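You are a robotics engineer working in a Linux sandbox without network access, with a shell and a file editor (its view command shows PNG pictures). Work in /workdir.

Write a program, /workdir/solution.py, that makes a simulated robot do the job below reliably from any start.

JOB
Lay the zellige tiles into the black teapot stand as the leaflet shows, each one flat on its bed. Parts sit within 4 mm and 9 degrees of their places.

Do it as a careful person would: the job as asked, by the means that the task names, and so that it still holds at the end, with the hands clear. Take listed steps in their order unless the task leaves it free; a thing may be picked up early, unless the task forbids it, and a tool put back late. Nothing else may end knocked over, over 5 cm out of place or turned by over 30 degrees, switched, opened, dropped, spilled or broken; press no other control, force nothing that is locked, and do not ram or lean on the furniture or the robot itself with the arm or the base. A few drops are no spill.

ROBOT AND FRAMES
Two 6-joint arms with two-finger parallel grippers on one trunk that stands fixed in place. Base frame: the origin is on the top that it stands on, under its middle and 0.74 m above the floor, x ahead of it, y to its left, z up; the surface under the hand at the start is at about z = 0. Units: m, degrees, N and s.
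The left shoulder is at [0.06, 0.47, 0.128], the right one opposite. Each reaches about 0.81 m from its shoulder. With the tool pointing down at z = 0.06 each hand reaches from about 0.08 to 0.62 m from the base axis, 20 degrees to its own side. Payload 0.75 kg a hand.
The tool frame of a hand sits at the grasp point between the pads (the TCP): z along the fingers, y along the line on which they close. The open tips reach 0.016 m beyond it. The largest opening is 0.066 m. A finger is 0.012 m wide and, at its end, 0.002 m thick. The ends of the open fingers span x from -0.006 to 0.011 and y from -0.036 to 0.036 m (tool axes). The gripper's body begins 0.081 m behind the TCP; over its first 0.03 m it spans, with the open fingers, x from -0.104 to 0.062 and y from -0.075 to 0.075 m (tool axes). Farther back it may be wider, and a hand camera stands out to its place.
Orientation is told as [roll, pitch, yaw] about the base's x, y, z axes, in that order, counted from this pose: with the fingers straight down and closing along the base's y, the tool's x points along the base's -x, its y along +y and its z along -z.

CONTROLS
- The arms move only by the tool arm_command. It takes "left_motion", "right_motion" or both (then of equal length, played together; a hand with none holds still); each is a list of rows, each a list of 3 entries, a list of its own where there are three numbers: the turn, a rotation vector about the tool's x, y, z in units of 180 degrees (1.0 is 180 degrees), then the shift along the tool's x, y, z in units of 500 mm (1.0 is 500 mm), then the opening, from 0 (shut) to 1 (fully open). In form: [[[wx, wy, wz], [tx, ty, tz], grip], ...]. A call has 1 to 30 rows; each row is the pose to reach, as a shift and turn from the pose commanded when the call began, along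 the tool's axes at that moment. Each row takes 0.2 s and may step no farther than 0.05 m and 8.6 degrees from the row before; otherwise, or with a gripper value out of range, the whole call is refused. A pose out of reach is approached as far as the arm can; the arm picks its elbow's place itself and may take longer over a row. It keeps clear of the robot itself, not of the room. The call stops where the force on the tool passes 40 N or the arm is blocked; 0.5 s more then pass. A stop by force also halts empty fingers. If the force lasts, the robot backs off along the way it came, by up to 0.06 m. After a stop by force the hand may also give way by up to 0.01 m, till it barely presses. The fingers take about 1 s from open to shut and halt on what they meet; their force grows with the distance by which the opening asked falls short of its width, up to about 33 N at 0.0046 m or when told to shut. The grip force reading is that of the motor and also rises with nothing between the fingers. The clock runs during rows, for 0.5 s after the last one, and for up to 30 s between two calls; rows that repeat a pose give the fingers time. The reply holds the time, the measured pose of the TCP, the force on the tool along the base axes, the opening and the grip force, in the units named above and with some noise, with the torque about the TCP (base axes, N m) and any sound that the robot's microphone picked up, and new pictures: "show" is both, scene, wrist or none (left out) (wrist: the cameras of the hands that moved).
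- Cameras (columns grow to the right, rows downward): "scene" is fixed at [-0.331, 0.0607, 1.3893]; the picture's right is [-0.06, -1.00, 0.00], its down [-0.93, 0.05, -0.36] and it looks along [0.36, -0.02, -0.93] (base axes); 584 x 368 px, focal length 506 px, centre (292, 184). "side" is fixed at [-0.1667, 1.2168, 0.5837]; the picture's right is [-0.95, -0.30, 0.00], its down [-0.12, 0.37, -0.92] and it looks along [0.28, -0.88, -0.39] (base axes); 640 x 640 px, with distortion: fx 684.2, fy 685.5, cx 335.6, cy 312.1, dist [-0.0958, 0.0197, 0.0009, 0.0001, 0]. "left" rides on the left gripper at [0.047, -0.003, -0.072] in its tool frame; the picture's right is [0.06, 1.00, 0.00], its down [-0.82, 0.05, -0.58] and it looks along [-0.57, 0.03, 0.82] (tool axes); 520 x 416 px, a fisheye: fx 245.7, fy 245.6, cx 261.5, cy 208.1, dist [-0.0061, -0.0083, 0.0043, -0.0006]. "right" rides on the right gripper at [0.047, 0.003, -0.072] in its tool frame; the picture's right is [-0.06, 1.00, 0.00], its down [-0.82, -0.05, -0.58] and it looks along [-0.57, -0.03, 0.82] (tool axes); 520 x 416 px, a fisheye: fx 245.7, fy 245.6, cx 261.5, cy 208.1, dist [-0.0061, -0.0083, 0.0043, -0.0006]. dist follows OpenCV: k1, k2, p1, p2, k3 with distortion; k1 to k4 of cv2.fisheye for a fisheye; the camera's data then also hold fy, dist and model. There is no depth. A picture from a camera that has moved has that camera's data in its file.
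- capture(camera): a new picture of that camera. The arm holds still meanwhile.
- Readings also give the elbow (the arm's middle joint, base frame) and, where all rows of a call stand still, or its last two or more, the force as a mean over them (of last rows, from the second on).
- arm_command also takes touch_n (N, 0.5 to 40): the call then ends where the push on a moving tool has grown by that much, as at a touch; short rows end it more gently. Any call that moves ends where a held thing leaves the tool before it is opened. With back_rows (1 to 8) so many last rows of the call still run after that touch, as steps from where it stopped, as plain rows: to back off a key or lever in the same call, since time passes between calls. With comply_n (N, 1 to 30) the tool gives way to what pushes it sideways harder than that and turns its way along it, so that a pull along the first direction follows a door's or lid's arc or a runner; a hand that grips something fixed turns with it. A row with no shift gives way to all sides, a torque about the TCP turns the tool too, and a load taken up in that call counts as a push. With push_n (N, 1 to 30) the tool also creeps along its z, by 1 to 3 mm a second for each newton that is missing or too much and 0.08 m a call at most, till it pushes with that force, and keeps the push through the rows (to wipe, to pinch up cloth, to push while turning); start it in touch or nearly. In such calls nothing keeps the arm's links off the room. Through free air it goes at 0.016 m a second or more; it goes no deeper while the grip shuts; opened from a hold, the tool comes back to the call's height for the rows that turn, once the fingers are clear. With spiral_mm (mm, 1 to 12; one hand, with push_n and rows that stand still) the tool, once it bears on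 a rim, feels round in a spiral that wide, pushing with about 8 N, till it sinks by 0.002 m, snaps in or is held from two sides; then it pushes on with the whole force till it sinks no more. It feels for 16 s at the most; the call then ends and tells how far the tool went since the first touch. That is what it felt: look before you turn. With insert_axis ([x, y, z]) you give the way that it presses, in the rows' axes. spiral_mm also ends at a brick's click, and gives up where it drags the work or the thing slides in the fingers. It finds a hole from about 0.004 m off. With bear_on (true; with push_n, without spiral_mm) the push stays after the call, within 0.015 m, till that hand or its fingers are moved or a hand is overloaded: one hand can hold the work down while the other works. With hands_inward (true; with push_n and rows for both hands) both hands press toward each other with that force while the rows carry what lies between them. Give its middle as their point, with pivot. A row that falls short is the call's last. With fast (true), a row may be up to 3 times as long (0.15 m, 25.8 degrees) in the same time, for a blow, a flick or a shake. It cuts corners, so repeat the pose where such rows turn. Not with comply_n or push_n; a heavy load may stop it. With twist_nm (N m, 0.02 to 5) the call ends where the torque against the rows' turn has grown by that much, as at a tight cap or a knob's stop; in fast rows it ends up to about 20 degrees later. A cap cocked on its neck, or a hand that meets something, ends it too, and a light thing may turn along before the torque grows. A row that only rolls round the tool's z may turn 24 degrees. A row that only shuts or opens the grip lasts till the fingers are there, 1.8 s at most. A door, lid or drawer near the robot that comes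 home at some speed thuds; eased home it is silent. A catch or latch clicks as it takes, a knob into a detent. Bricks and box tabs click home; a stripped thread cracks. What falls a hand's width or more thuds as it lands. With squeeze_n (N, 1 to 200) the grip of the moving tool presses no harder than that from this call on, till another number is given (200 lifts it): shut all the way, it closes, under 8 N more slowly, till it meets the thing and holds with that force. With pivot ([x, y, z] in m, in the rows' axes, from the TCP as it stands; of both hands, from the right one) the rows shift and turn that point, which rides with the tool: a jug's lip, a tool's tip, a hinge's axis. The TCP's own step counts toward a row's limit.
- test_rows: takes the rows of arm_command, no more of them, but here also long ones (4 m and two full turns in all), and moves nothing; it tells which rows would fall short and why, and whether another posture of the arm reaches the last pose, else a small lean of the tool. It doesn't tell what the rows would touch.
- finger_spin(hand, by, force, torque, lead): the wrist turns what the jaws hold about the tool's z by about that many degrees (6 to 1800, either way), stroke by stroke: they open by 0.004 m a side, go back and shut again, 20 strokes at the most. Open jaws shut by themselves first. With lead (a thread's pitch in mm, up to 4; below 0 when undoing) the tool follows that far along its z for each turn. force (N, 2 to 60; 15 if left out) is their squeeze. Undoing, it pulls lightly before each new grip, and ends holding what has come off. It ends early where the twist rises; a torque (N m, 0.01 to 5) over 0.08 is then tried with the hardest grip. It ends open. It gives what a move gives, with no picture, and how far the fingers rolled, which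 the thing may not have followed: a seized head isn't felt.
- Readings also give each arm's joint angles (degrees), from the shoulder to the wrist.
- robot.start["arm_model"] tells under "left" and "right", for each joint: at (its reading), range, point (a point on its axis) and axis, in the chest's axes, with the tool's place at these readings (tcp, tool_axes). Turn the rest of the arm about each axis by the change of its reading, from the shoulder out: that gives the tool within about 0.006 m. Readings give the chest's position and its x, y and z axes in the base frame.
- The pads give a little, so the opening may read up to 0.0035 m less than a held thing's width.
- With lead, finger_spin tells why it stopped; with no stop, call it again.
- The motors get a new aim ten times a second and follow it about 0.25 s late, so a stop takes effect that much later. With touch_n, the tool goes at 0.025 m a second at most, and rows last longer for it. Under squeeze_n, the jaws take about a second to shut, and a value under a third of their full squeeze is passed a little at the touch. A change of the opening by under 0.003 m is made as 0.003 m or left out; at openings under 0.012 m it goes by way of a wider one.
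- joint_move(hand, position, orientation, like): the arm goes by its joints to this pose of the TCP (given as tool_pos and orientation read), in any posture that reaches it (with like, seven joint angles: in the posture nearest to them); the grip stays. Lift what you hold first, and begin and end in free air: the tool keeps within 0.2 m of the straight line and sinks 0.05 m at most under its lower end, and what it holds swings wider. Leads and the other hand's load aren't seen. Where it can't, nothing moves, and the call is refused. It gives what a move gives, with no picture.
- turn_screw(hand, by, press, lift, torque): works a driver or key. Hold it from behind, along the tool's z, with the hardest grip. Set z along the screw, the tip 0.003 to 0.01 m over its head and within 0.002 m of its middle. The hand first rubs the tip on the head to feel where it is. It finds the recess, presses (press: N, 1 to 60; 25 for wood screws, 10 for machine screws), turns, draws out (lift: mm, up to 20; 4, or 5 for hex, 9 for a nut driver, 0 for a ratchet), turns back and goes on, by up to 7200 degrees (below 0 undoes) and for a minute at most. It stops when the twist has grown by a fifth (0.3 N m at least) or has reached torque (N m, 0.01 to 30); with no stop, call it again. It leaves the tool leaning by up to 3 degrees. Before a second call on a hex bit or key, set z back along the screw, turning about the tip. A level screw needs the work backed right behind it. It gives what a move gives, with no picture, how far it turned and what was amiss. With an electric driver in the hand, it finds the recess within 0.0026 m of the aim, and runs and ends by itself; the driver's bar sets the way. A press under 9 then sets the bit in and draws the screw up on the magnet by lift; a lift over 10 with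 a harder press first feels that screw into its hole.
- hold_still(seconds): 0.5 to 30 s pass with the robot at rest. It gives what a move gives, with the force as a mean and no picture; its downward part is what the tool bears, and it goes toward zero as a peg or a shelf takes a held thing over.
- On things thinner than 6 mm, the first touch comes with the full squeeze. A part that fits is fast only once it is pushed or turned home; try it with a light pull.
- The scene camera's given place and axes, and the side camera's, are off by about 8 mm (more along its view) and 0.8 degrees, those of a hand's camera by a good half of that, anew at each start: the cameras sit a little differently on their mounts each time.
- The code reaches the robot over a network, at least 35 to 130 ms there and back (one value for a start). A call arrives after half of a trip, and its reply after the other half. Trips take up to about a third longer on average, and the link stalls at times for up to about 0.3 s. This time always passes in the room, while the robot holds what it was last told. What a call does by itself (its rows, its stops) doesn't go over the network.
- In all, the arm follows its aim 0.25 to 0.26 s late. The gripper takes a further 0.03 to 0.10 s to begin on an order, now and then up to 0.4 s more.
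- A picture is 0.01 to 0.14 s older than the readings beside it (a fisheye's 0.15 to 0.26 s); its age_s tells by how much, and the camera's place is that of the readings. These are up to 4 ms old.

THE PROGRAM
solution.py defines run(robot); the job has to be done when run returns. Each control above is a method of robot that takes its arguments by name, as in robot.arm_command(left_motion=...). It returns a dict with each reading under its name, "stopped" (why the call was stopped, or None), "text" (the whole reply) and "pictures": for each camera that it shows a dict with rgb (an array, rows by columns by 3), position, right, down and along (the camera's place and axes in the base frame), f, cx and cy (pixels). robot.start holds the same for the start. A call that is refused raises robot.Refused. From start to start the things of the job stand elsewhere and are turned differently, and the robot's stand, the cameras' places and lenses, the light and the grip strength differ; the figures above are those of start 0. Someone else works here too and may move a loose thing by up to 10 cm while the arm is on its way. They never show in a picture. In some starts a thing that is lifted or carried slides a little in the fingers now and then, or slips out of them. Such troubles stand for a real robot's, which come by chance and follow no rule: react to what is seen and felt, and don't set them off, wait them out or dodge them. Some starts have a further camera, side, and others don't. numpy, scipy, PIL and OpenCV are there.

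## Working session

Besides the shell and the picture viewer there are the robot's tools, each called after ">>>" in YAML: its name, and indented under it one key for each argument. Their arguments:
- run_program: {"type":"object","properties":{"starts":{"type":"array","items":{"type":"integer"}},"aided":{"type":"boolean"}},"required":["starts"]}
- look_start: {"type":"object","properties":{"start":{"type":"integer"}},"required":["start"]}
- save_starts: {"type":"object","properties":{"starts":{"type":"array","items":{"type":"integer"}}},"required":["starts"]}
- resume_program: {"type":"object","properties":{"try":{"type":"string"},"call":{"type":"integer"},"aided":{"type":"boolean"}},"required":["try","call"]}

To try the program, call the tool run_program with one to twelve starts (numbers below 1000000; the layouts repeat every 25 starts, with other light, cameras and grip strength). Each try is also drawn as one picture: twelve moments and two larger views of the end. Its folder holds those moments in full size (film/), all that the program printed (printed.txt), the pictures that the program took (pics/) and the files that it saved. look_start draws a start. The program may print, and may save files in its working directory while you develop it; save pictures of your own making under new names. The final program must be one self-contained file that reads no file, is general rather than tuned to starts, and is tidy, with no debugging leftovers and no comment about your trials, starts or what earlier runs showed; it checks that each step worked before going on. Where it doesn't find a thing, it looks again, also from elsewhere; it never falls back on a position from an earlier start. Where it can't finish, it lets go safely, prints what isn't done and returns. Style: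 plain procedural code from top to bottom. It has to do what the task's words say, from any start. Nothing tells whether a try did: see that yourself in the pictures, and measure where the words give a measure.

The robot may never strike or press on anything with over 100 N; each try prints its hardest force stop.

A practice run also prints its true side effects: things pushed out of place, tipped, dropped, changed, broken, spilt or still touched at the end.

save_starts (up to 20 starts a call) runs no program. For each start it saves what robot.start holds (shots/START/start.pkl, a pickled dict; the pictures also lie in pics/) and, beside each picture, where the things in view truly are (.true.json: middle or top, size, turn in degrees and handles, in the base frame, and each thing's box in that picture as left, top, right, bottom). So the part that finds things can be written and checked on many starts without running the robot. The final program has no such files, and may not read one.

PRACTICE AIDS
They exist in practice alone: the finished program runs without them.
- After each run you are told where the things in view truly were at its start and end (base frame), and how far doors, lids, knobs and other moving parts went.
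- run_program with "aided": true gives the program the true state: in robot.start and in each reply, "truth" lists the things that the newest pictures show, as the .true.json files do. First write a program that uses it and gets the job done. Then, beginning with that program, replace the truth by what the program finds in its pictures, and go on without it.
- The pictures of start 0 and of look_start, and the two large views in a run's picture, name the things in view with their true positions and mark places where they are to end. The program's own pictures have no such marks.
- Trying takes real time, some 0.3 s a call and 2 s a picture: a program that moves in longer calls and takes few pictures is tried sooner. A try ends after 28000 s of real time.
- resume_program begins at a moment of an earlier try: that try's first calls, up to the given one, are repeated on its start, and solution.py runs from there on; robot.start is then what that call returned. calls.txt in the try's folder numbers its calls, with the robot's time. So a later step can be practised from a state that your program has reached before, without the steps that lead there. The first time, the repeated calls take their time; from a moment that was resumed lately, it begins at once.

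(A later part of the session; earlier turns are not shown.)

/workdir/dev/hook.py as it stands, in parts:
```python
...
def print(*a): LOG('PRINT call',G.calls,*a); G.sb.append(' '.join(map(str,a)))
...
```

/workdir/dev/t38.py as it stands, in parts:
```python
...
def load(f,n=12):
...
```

```bash
cd /workdir; ls runs | tail -30; ls shots | head -40 | tr '\n' ' '; cat dev/hook.py; cat dev/g1.py; cat dev/x2.py
```

```text
040_start38
041_start325
041_start326
041_start328
041_start330
041_start333
041_start335
041_start338
041_start339
041_start341
041_start343
041_start346
041_start349
042_start352
042_start354
042_start356
042_start357
042_start359
042_start361
042_start362
042_start365
042_start367
042_start369
042_start370
042_start372
043_start362
044_start12
045_start338
045_start362
045_start370
0 1 10 11 12 13 14 15 16 17 18 19 2 3 4 5 6 7 8 9 
# ======== dev hooks
import pickle,time,traceback,io,builtins
np.set_printoptions(precision=1,suppress=True,linewidth=200)
G=SimpleNamespace(log=[],pics=[],world=None,n=0,calls=0,truth=None,sb=[])
def LOG(*a): G.log.append(' '.join(str(x) for x in a))
def print(*a): LOG('PRINT call',G.calls,*a); G.sb.append(' '.join(map(str,a)))
def tw(T): return twist_of(T)*[1000,1000,1000,1/DEG,1/DEG,1/DEG]
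def _wrap(name,post=None,pre=None):
    f=globals()[name]
    def g(*a,**k):
        if pre: pre(*a,**k)
        o=f(*a,**k)
        if post: post(o,*a,**k)
        return o
    globals()[name]=g
def _look(v,arm):
    p=dict(arm.reply['pictures'][arm.name]); p['rgb']=cv2.imencode('.png',np.asarray(p['rgb'],np.uint8))[1]
    w=G.world; v.idx=len(G.pics); v.pose0=v.pose; G.truth=arm.reply.get('truth')
    G.pics.append(dict(pic=p,tool=tool_pose(arm),mount=arm.mount,opening=arm.opening,arm=arm.name,truth=arm.reply.get('truth'),time=arm.reply['time'],fits=[],call=G.calls,
        laid=dict(w.laid) if w else {},stand=w.stand if w else None,leaflet=w.leaflet if w else None,load=(arm.load.kind,arm.load.pose) if arm.load else None))
    LOG(f'  pic {v.idx} call {G.calls} t={arm.reply["time"]:.0f} {arm.name} tips',tips_of(tool_pose(arm))*1000,'open',round(arm.opening*1000,1))
_wrap('look',_look)
class Spy:
    def __init__(s,r): s.r=r; s.start=r.start; s.Refused=r.Refused
    def __getattr__(s,n):
        def f(**k):
            o=getattr(s.r,n)(**k); G.calls+=1
            if o.get('stopped'): LOG('  STOP call',G.calls,o['stopped'],'|',{k:v for k,v in o.items() if 'tool_pos' in k or 'grip_w' in k})
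            for key,v in o.items():
                if any(x in key for x in ('sound','heard','microphone','short','reach')) and (n!='test_rows' or 'short' in key): LOG('  NOTE call',G.calls,key,str(v)[:140])
            return o
        return f
_wrap('fit_offsets',lambda o,w,s:LOG('   offsets',o,len(s),'shift',np.abs([tips_of(forward(a,q+a.offsets))-tips_of(forward(a,q)) for a,q,_,_ in s]).max(0)*1000))
_wrap('overview',lambda o,w:LOG('   overview',o[1][:2,3]*1000))
def _su(o,w): G.world=w; LOG('setup',[a.offsets/DEG for a in w.arms],tw(w.stand),tw(w.leaflet))
_wrap('set_up',_su)
_fp=fit_pose
def fit_pose(views,edges_at,pose,*a,**k):
    o=_fp(views,edges_at,pose,*a,**k); G.last=o
    for view in views:
        if G.world is not None and hasattr(view,'idx'):
            e=moved_edges(view.pose0@inv(view.pose)@o.pose,edges_at(o.pose,apply(inv(o.pose),view.pose[:3,3])))[:,:3].astype(np.float32)
            F=G.pics[view.idx]['fits']; F.append(((o.pose,o.share,o.count),e))
    return o
_wrap('survey',lambda o,w,*a:LOG('survey',{k:sum(t.kind==k for t in w.loose) for k in OUTLINE}))
_wrap('plan',lambda j,w,k:LOG('PLAN',k,None if j is None else f'{j.arm.name} cost {j.cost:.1f} {j.tile.pose[:3,3]*1000} yaw {yaw_of(j.tile.pose)/DEG:.0f} w {j.width*1000:.0f} pitch {180-tilt_of(j.upright)/DEG:.0f} lean {np.linalg.norm(turn_of(inv(j.upright)@j.in_tile))/DEG:.0f} direct {j.direct} room {room_from_robot(j.tile.pose@j.in_tile,min(j.width+.015,.066))*1000:.0f}'))
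_wrap('take',lambda o,w,j:LOG(' take',o,tw(j.arm.load.pose@j.upright) if o else '',round(j.arm.opening*1000,1)))
def _h0(v,arm): G.h=arm.load.pose
def _h1(o,v,arm):
    f=[x for x in G.pics[v.idx]['fits'] if np.allclose(x[0][0],tool_pose(arm)@arm.load.pose)][0]; n=len(G.pics[v.idx]['fits']); G.pics[v.idx]['fits']=[f]
    LOG('   held d',tw(frame(-FINGERTIPS)@arm.load.pose@inv(G.h)@frame(FINGERTIPS)),f'{f[0][1]:.2f} n{n}','tile',(tool_pose(arm)@arm.load.pose)[:3,3]*1000)
_wrap('see_held',_h1,_h0)
_wrap('see_stand',lambda o,w,v,e,s:LOG('   stand d',tw(inv(e)@o),round(G.last.share,2),round(G.last.count)))
_wrap('look_at_stand',lambda o,w,*a:LOG('   look_at_stand',tw(w.stand),round(G.last.share,2),round(G.last.count)))
_wrap('best_stopover',lambda o,*a:LOG(' stopover',None if o is None else (tips_of(o)*1000,round(slant_of(o)/DEG),round(tilt_of(o@a[1].load.pose)/DEG))))
_wrap('recover',None,lambda w,a:LOG('RECOVER',a.name,'opening',a.opening))
_wrap('drag',None,lambda w,k,p,s,e,t=None:LOG('PRESS','home' if t else 'out',(s-p[:2,3])*1000,(e-s)*1000))
_wrap('inspect',lambda o,w:LOG('INSPECTED',len(w.laid),truth_errors(G.truth) if G.truth else ''))
_st=settle
def settle(arm,goal,across,up,*a):
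    c=G.calls; o=_st(arm,goal,across,up,*a); LOG('    settle z',round(tips_of(goal)[2]*1000,1),is_near(tool_pose(arm),goal,1.7*across,1.7*up),G.calls-c,o*[1000,1000,1000,1/DEG,1/DEG,1/DEG],'F',arm.reply[arm.name+'_force']); return o
def truth_errors(tr,only=None):
    st=[t for t in tr if 'stand' in t['name']]
    if not st: return
    S=flat(*st[0]['centre'][:2],0,yaw_of(G.world.stand)+wrap(st[0]['yaw']*DEG-yaw_of(G.world.stand),EIGHTH)); out=[]
    for t in tr:
        if 'tile' not in t['name']: continue
        P=inv(S)@flat(*t['centre'],t['yaw']*DEG)
        if np.hypot(*P[:2,3])>0.12: continue
        k={'star':'star','peta':'blue','diam':'white'}[t['name'][:4]]
        sl=min(SLOTS[k]+(SLOTS['green'] if k=='blue' else []),key=lambda s:gap(slot_pose(s),P)); E=inv(slot_pose(sl))@P
        if only is None or only==sl: out.append(f"{t['name'][0]}({E[0,3]*1000:.1f},{E[1,3]*1000:.1f},{wrap(yaw_of(E),SYMMETRY[k])/DEG:.0f}d,z{t['centre'][2]*1000:.0f},t{t['tilt']})")
    return ' '.join(out)
_wrap('error_in_slot',lambda o,w,vs,kind,slot,*a,**k:LOG(' SEATED',len(vs),is_seated(kind,o),kind,round(slot[1]/DEG),tw(inv(slot_pose(slot))@G.last.pose),f'{G.last.share:.2f} {G.last.count:.0f}',truth_errors(G.truth,slot) if G.truth else ''))
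_wrap('search',None,lambda w,k:LOG('SEARCH',k,w.handled_at.get(k)))
_wrap('rescue',lambda o,*a:LOG(' rescue ->',o),lambda w,k,s,*a:LOG(' rescue',k,np.array(s)*1000))
def near_truth(c):
    T=[t for g in G.pics[-6:] for t in (g['truth'] or []) if 'tile' in t['name']]
    if not T: return ''
    st=[t for g in G.pics[-6:] for t in g['truth'] if 'stand' in t['name']]
    off=np.r_[np.array(st[-1]['centre'][:2])-G.world.stand[:2,3],0] if st else 0
    t=min(T[::-1],key=lambda t:np.linalg.norm(t['centre']-off-c)); return f"truth {t['name'][:4]} err {(c+off-t['centre'])*1000} tilt {t['tilt']}"
def _fs(o,w,ev,kind,place):
    c=apply(o.pose,(0,0,-THICK/2)); LOG('   stray',kind,c*1000,f'r {gap(frame(c),G.world.stand)*1000:.0f} tilt {tilt_of(o.pose)/DEG:.0f} score {o.score*1e6:.0f} share {o.share:.2f}',near_truth(c) if o.share>.3 else '')
    w=G.world; G.pics[-1].setdefault('strays',[]).append(dict(kind=kind,pose=o.pose,share=o.share,n=len(ev),place=place,loose=[(t.kind,t.pose) for t in w.loose]))
_wrap('fit_stray',_fs)
_wrap('plan_fetch',lambda j,w,s:(LOG('FETCH',None if j is None else f'{j.arm.name} cost {j.cost:.1f} w {j.width*1000:.0f} open {j.opening*1000:.0f} tool {slant_of(j.goal)/DEG:.0f} slant {slant_of(j.in_tile)/DEG:.0f} at {tips_of(j.in_tile)*1000}'),G.pics[-1].update(fetch=(s.kind,s.pose))))
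_wrap('put_down',None,lambda w,a:LOG(' put_down opening',round(a.opening*1000,1)))
_pl=play
def play(arm,aims,**k):
    try: return _pl(arm,aims,**k)
    except Setback: LOG('  PLAYFAIL q-aim',(arm.q-aims[-1])/DEG,'q',arm.q/DEG,len(aims),arm.reply['text'][:100].replace('\n',' ')); raise
_run=run
def run(robot):
    t0=time.process_time()
    try: _run(Spy(robot))
    except BaseException: LOG(traceback.format_exc()); builtins.print(traceback.format_exc()[-400:])
    finally:
        open('log.txt','w').write('\n'.join(G.log)+'\n'); pickle.dump(G.pics,open('pics.pkl','wb'))
        builtins.print('laid',len(G.world.laid) if G.world else None,'cpu',round(time.process_time()-t0),'setbacks',len(G.sb))
import sys,pickle,re; sys.path.insert(0,'/workdir')
from solution import *
from collections import Counter
np.set_printoptions(precision=1,suppress=True,linewidth=200)
R=pickle.load(open('../runs/044_start12/guard.pkl','rb'))
if __name__=='__main__':
    print(len(R),Counter(re.sub(r'[\d.]+','#',r[10][r[10].find('('):].split(';')[0]) for r in R).most_common(6))
    print([r[10] for r in R if 'it d' in r[10]][:1])
    B=[r for r in R if 'body' in r[10] and r[9]>1]
    E=np.array([(np.mean([room_from_robot(r[8][k],r[6]*.066) for k in (r[9]-1,r[9]-2)])*1000,r[5]*1000,r[6],np.hypot(r[3],r[4])/DEG,wrap(r[2]-r[1])/DEG,r[7][r[9]-2]*1000,r[1]/DEG*-np.sign(SHOULDERS[r[0]][1])) for r in B])
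    P=[0,5,25,50,75,95,100]
    for z in (8,30,55,85):
        m=abs(E[:,1]-z)<1; print('z',z,m.sum(),np.percentile(E[m,0],P),'r',np.percentile(E[m,5],P))
    for lo,hi in ((0,10),(10,25),(25,45)):
        m=(E[:,3]>=lo)&(E[:,3]<hi); print('tilt',lo,m.sum(),np.percentile(E[m,0],P),'r',np.percentile(E[m,5],P))
    for g in (0,.45,.53,1):
        m=abs(E[:,2]-g)<.04; print('grip',g,m.sum(),np.percentile(E[m,0],P),'r',np.percentile(E[m,5],P))
    for y in range(0,180,30):
        m=(abs(E[:,4])>=y)&(abs(E[:,4])<y+30); print('yaw',y,m.sum(),np.percentile(E[m,0],P),'r',np.percentile(E[m,5],P))
    for y in range(-30,110,20):
        m=(E[:,6]>=y)&(E[:,6]<y+20); print('az',y,m.sum(),np.percentile(E[m,0],P) if m.any() else '')

import re,pickle
def run(robot):
    arms=[make_arm(robot,n) for n in SHOULDERS]; rng=np.random.default_rng(int(abs(robot.start['left_tool_pos'][0])*1e4)); R=[]
    for a in arms: jump(a,joints_for(a,resting_pose(a)))
    for a in arms:
        S=a.shoulder[:2]
        def probe(poses,grip):
            rows=[inv(forward(a,a.aim))@T for T in poses]
            return robot.test_rows(**{a.name+'_motion':[[(turn_of(T)/np.pi).tolist(),(T[:3,3]/.5).tolist(),grip] for T in rows]})
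        for k in range(40):
            az=rng.uniform(-30,110)*DEG*-a.side
            yaw=az+rng.uniform(-165,165)*DEG; grip=float(rng.choice([0,.45,.53,.53,.56,1.])); q=joints_for(a,pointing_down(*(S+polar(.24,az)),.1,yaw))
            if abs(q[5])>160*DEG: continue
            a.grip=grip
            try:
                jump(a,q)
                if abs(a.opening-grip*.066)>.003: set_opening(a,grip*.066)
            except Exception as e: print(e); continue
            for j in range(12):
                t=rng.uniform(5,42)*DEG*(j>0); d=az-yaw+rng.normal()*45*DEG; pitch,lean=t*np.cos(d),np.clip(-t*np.sin(d),-35*DEG,35*DEG); z=rng.choice([.008,.008,.03,.055,.055,.085])
                rs=np.linspace(.186,.07,30)
                P=[pointing_down(*(S+polar(x,az)),z,yaw,pitch,lean) for x in rs]
                r=probe(P,grip); key=[k for k in r if 'fall short' in k]
                t=str(r[key[0]]) if key else ''; n=int(re.search(r'\d+',t).group()) if key else 31
                R.append((a.name,az,yaw,pitch,lean,z,grip,rs,np.array(P),n,t))
        jump(a,joints_for(a,resting_pose(a)))
    pickle.dump(R,open('guard.pkl','wb'))
```

```bash
cd /workdir; ls shots | tr '\n' ' '; python - <<'E'
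import json,glob,numpy as np
rows=[]
for s in range(25):
    T={}
    for f in glob.glob(f'shots/{s}/pics/*.true.json')+glob.glob(f'shots/{s}/*.true.json'):
        d=json.load(open(f))
        d=d if isinstance(d,list) else d.get('things',d)
        for t in d:
            T[t['name']]=t
    for n,t in T.items():
        if 'tile' not in n: continue
        c=np.array(t['centre'][:2])
        for S in ((.06,.47),(.06,-.47)):
            v=c-S; r=np.hypot(*v)
            if r<.165: rows.append((round(r*1000),s,n,c.round(3).tolist(),round(np.degrees(np.arctan2(v[1],v[0]))),t['yaw'],round((t['yaw']-np.degrees(np.arctan2(v[1],v[0]))+90)%180-90)))
for r in sorted(rows): print(r)
E
```

```text
0 1 10 11 12 13 14 15 16 17 18 19 2 3 4 5 6 7 8 9 (150, 8, 'diamond tile', [0.042, -0.321], 97, -82.0, 1)
(150, 14, 'star tile', [0.033, -0.322], 100, -24.0, 56)
(163, 6, 'diamond tile', [0.103, -0.313], 75, 94.0, 19)
```

```bash
cd /workdir; grep -n "PLAN white\|PRINT\|NOTE\| take" runs/043_start362/log.txt | tail -60 | cut -c1-220
```

```text
277: take True [ 1.2  0.  -0.7  0.  -0.2  0. ] 21.0
297:PLAN white left cost 0.3 [117.1  84.6  15.9] yaw 14 w 20 pitch 0 lean 0 direct True room 45
303: take True [ 0.7  0.  -0.8 -0.  -0.3  0. ] 18.5
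322:PLAN white right cost 0.3 [ 509.7 -254.4   16. ] yaw 166 w 20 pitch 0 lean 0 direct True room 318
328: take True [-1.3  0.  -1.6 -0.  -0.5  0. ] 18.5
347:PLAN white left cost 0.2 [304.2 602.6  16.8] yaw 76 w 20 pitch 0 lean 0 direct True room 102
353: take True [ 0.2 -0.   0.7  0.  -0.  -0. ] 18.5
372:PLAN white left cost 0.3 [413.3 322.7  16.1] yaw 7 w 20 pitch 0 lean 0 direct True room 199
378: take True [-1.2  0.  -1.2 -0.  -0.   0. ] 18.5
397:PLAN white right cost 0.9 [346.3 -94.2  15.9] yaw 113 w 20 pitch 0 lean 0 direct True room 241
403: take True [-0.3 -0.  -0.1  0.  -0.7 -0. ] 18.5
422:PLAN white left cost 3.0 [506. 354.  16.] yaw 171 w 20 pitch 10 lean 0 direct True room 241
428: take True [-0.6  0.   0.8  0.   0.5 -0. ] 18.5
447:PLAN white right cost 5.2 [ 515.1 -198.3   16.1] yaw 25 w 20 pitch 10 lean 0 direct True room 315
453: take True [ 1.6 -0.  -1.4 -0.   0.6  0. ] 18.5
472:PLAN white left cost 16.0 [176.2 446.   15.8] yaw 131 w 20 pitch 32 lean 0 direct False room 3
473:  NOTE call 632 left hand would fall short row 10 (row 10: the arm would meet the robot's body; short by 0.007 m and 1.0 degrees; no clear posture reaches the last pose from here; it 
474:  NOTE call 633 left hand would fall short row 12 (row 12: the arm would meet the robot's body; short by 0.006 m and 1.0 degrees; no clear posture reaches the last pose from here; it 
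475:  NOTE call 634 left hand would fall short row 17 (row 17: the arm would meet the robot's body; short by 0.01 m and 1.0 degrees; no clear posture reaches the last pose from here; it d
476:PRINT call 634 Setback: the left arm has no clear way.
477:PLAN white left cost 21.8 [176.2 446.   15.8] yaw 131 w 20 pitch 22 lean 0 direct False room -1
478:  NOTE call 635 left hand would fall short row 11 (row 11: the arm would meet the robot's body; short by 0.007 m and 1.0 degrees; no clear posture reaches the last pose from here; it 
479:  NOTE call 636 left hand would fall short row 12 (row 12: the arm would meet the robot's body; short by 0.005 m and 1.0 degrees; no clear posture reaches the last pose from here; it 
480:  NOTE call 637 left hand would fall short row 13 (row 13: the arm would meet the robot's body; short by 0.006 m and 1.0 degrees; no clear posture reaches the last pose from here; it 
481:  NOTE call 638 left hand would fall short row 18 (row 18: the arm would meet the robot's body; short by 0.007 m and 1.0 degrees; no clear posture reaches the last pose from here; it 
482:  NOTE call 639 left hand would fall short row 18 (row 18: the arm would meet the robot's body; short by 0.008 m and 1.0 degrees; no clear posture reaches the last pose from here; it 
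483:PRINT call 639 Setback: the left arm has no clear way.
484:PLAN white left cost 25.6 [176.2 446.   15.8] yaw 131 w 20 pitch 32 lean 20 direct False room 5
485:  NOTE call 640 left hand would fall short row 9 (row 9: the arm would meet the robot's body; short by 0.01 m and 2.0 degrees; no clear posture reaches the last pose from here; it doe
486:  NOTE call 641 left hand would fall short row 11 (row 11: the arm would meet the robot's body; short by 0.008 m and 2.0 degrees; no clear posture reaches the last pose from here; it 
487:  NOTE call 642 left hand would fall short row 16 (row 16: the arm would meet the robot's body; short by 0.011 m and 2.0 degrees; no clear posture reaches the last pose from here; it 
488:PRINT call 642 Setback: the left arm has no clear way.
489:PLAN white left cost 26.5 [176.2 446.   15.8] yaw 131 w 20 pitch 32 lean 20 direct False room 3
490:  NOTE call 643 left hand would fall short row 10 (row 10: the arm would meet the robot's body; short by 0.005 m and 1.0 degrees; no clear posture reaches the last pose from here; it 
491:  NOTE call 644 left hand would fall short row 13 (row 13: the arm would meet the robot's body; short by 0.004 m and 1.0 degrees; no clear posture reaches the last pose from here; it 
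492:  NOTE call 645 left hand would fall short row 17 (row 17: the arm would meet the robot's body; short by 0.007 m and 1.0 degrees; no clear posture reaches the last pose from here; it 
493:PRINT call 645 Setback: the left arm has no clear way.
494:PLAN white left cost 27.4 [176.2 446.   15.8] yaw 131 w 20 pitch 32 lean 10 direct False room -5
495:  NOTE call 646 left hand would fall short row 23 (row 23: the arm would meet the robot's body; short by 0.01 m and 4.0 degrees; no clear posture reaches the last pose from here; it d
496:  NOTE call 647 left hand would fall short row 26 (row 26: the arm would meet the robot's body; short by 0.011 m and 6.0 degrees; no clear posture reaches the last pose from here; it 
497:  NOTE call 648 left hand would fall short row 22 (row 22: the arm would meet the robot's body; short by 0.013 m and 8.0 degrees; no clear posture reaches the last pose from here; it 
498:PRINT call 648 Setback: the left arm has no clear way.
499:PLAN white left cost 27.9 [176.2 446.   15.8] yaw 131 w 20 pitch 32 lean 0 direct False room 3
500:  NOTE call 649 left hand would fall short row 10 (row 10: the arm would meet the robot's body; short by 0.007 m and 1.0 degrees; no clear posture reaches the last pose from here; it 
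501:  NOTE call 650 left hand would fall short row 12 (row 12: the arm would meet the robot's body; short by 0.006 m and 1.0 degrees; no clear posture reaches the last pose from here; it 
502:  NOTE call 651 left hand would fall short row 17 (row 17: the arm would meet the robot's body; short by 0.01 m and 1.0 degrees; no clear posture reaches the last pose from here; it d
503:PRINT call 651 Setback: the left arm has no clear way.
504:PLAN white left cost 30.2 [176.2 446.   15.8] yaw 131 w 20 pitch 10 lean 20 direct False room -5
505:  NOTE call 652 left hand would fall short row 14 (row 14: the arm would meet the robot's body; short by 0.008 m and 1.0 degrees; no clear posture reaches the last pose from here)
506:  NOTE call 653 left hand would fall short row 14 (row 14: the arm would meet the robot's body; short by 0.009 m and 1.0 degrees; no clear posture reaches the last pose from here)
507:  NOTE call 654 left hand would fall short row 12 (row 12: the arm would meet the robot's body; short by 0.01 m and 1.0 degrees; no clear posture reaches the last pose from here)
508:  NOTE call 655 left hand would fall short row 19 (row 19: the arm would meet the robot's body; short by 0.011 m and 1.0 degrees; no clear posture reaches the last pose from here)
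509:  NOTE call 656 left hand would fall short row 19 (row 19: the arm would meet the robot's body; short by 0.011 m and 1.0 degrees; no clear posture reaches the last pose from here)
510:PRINT call 656 Setback: the left arm has no clear way.
511:PLAN white left cost 32.9 [176.2 446.   15.8] yaw 131 w 20 pitch 22 lean 20 direct False room -1
512:  NOTE call 657 left hand would fall short row 11 (row 11: the arm would meet the robot's body; short by 0.004 m and 1.0 degrees; no clear posture reaches the last pose from here; it 
518: take True [ 0.6 -0.  -0.1  0.   0.  -0. ] 20.3
523:PLAN white left cost 0.1 [320.8 269.3  16. ] yaw 135 w 20 pitch 0 lean 0 direct True room 149
529: take True [ 0.9 -0.  -0.5  0.   0.3  0. ] 18.5
572:PRINT call 719 All tiles are laid and seated.
```

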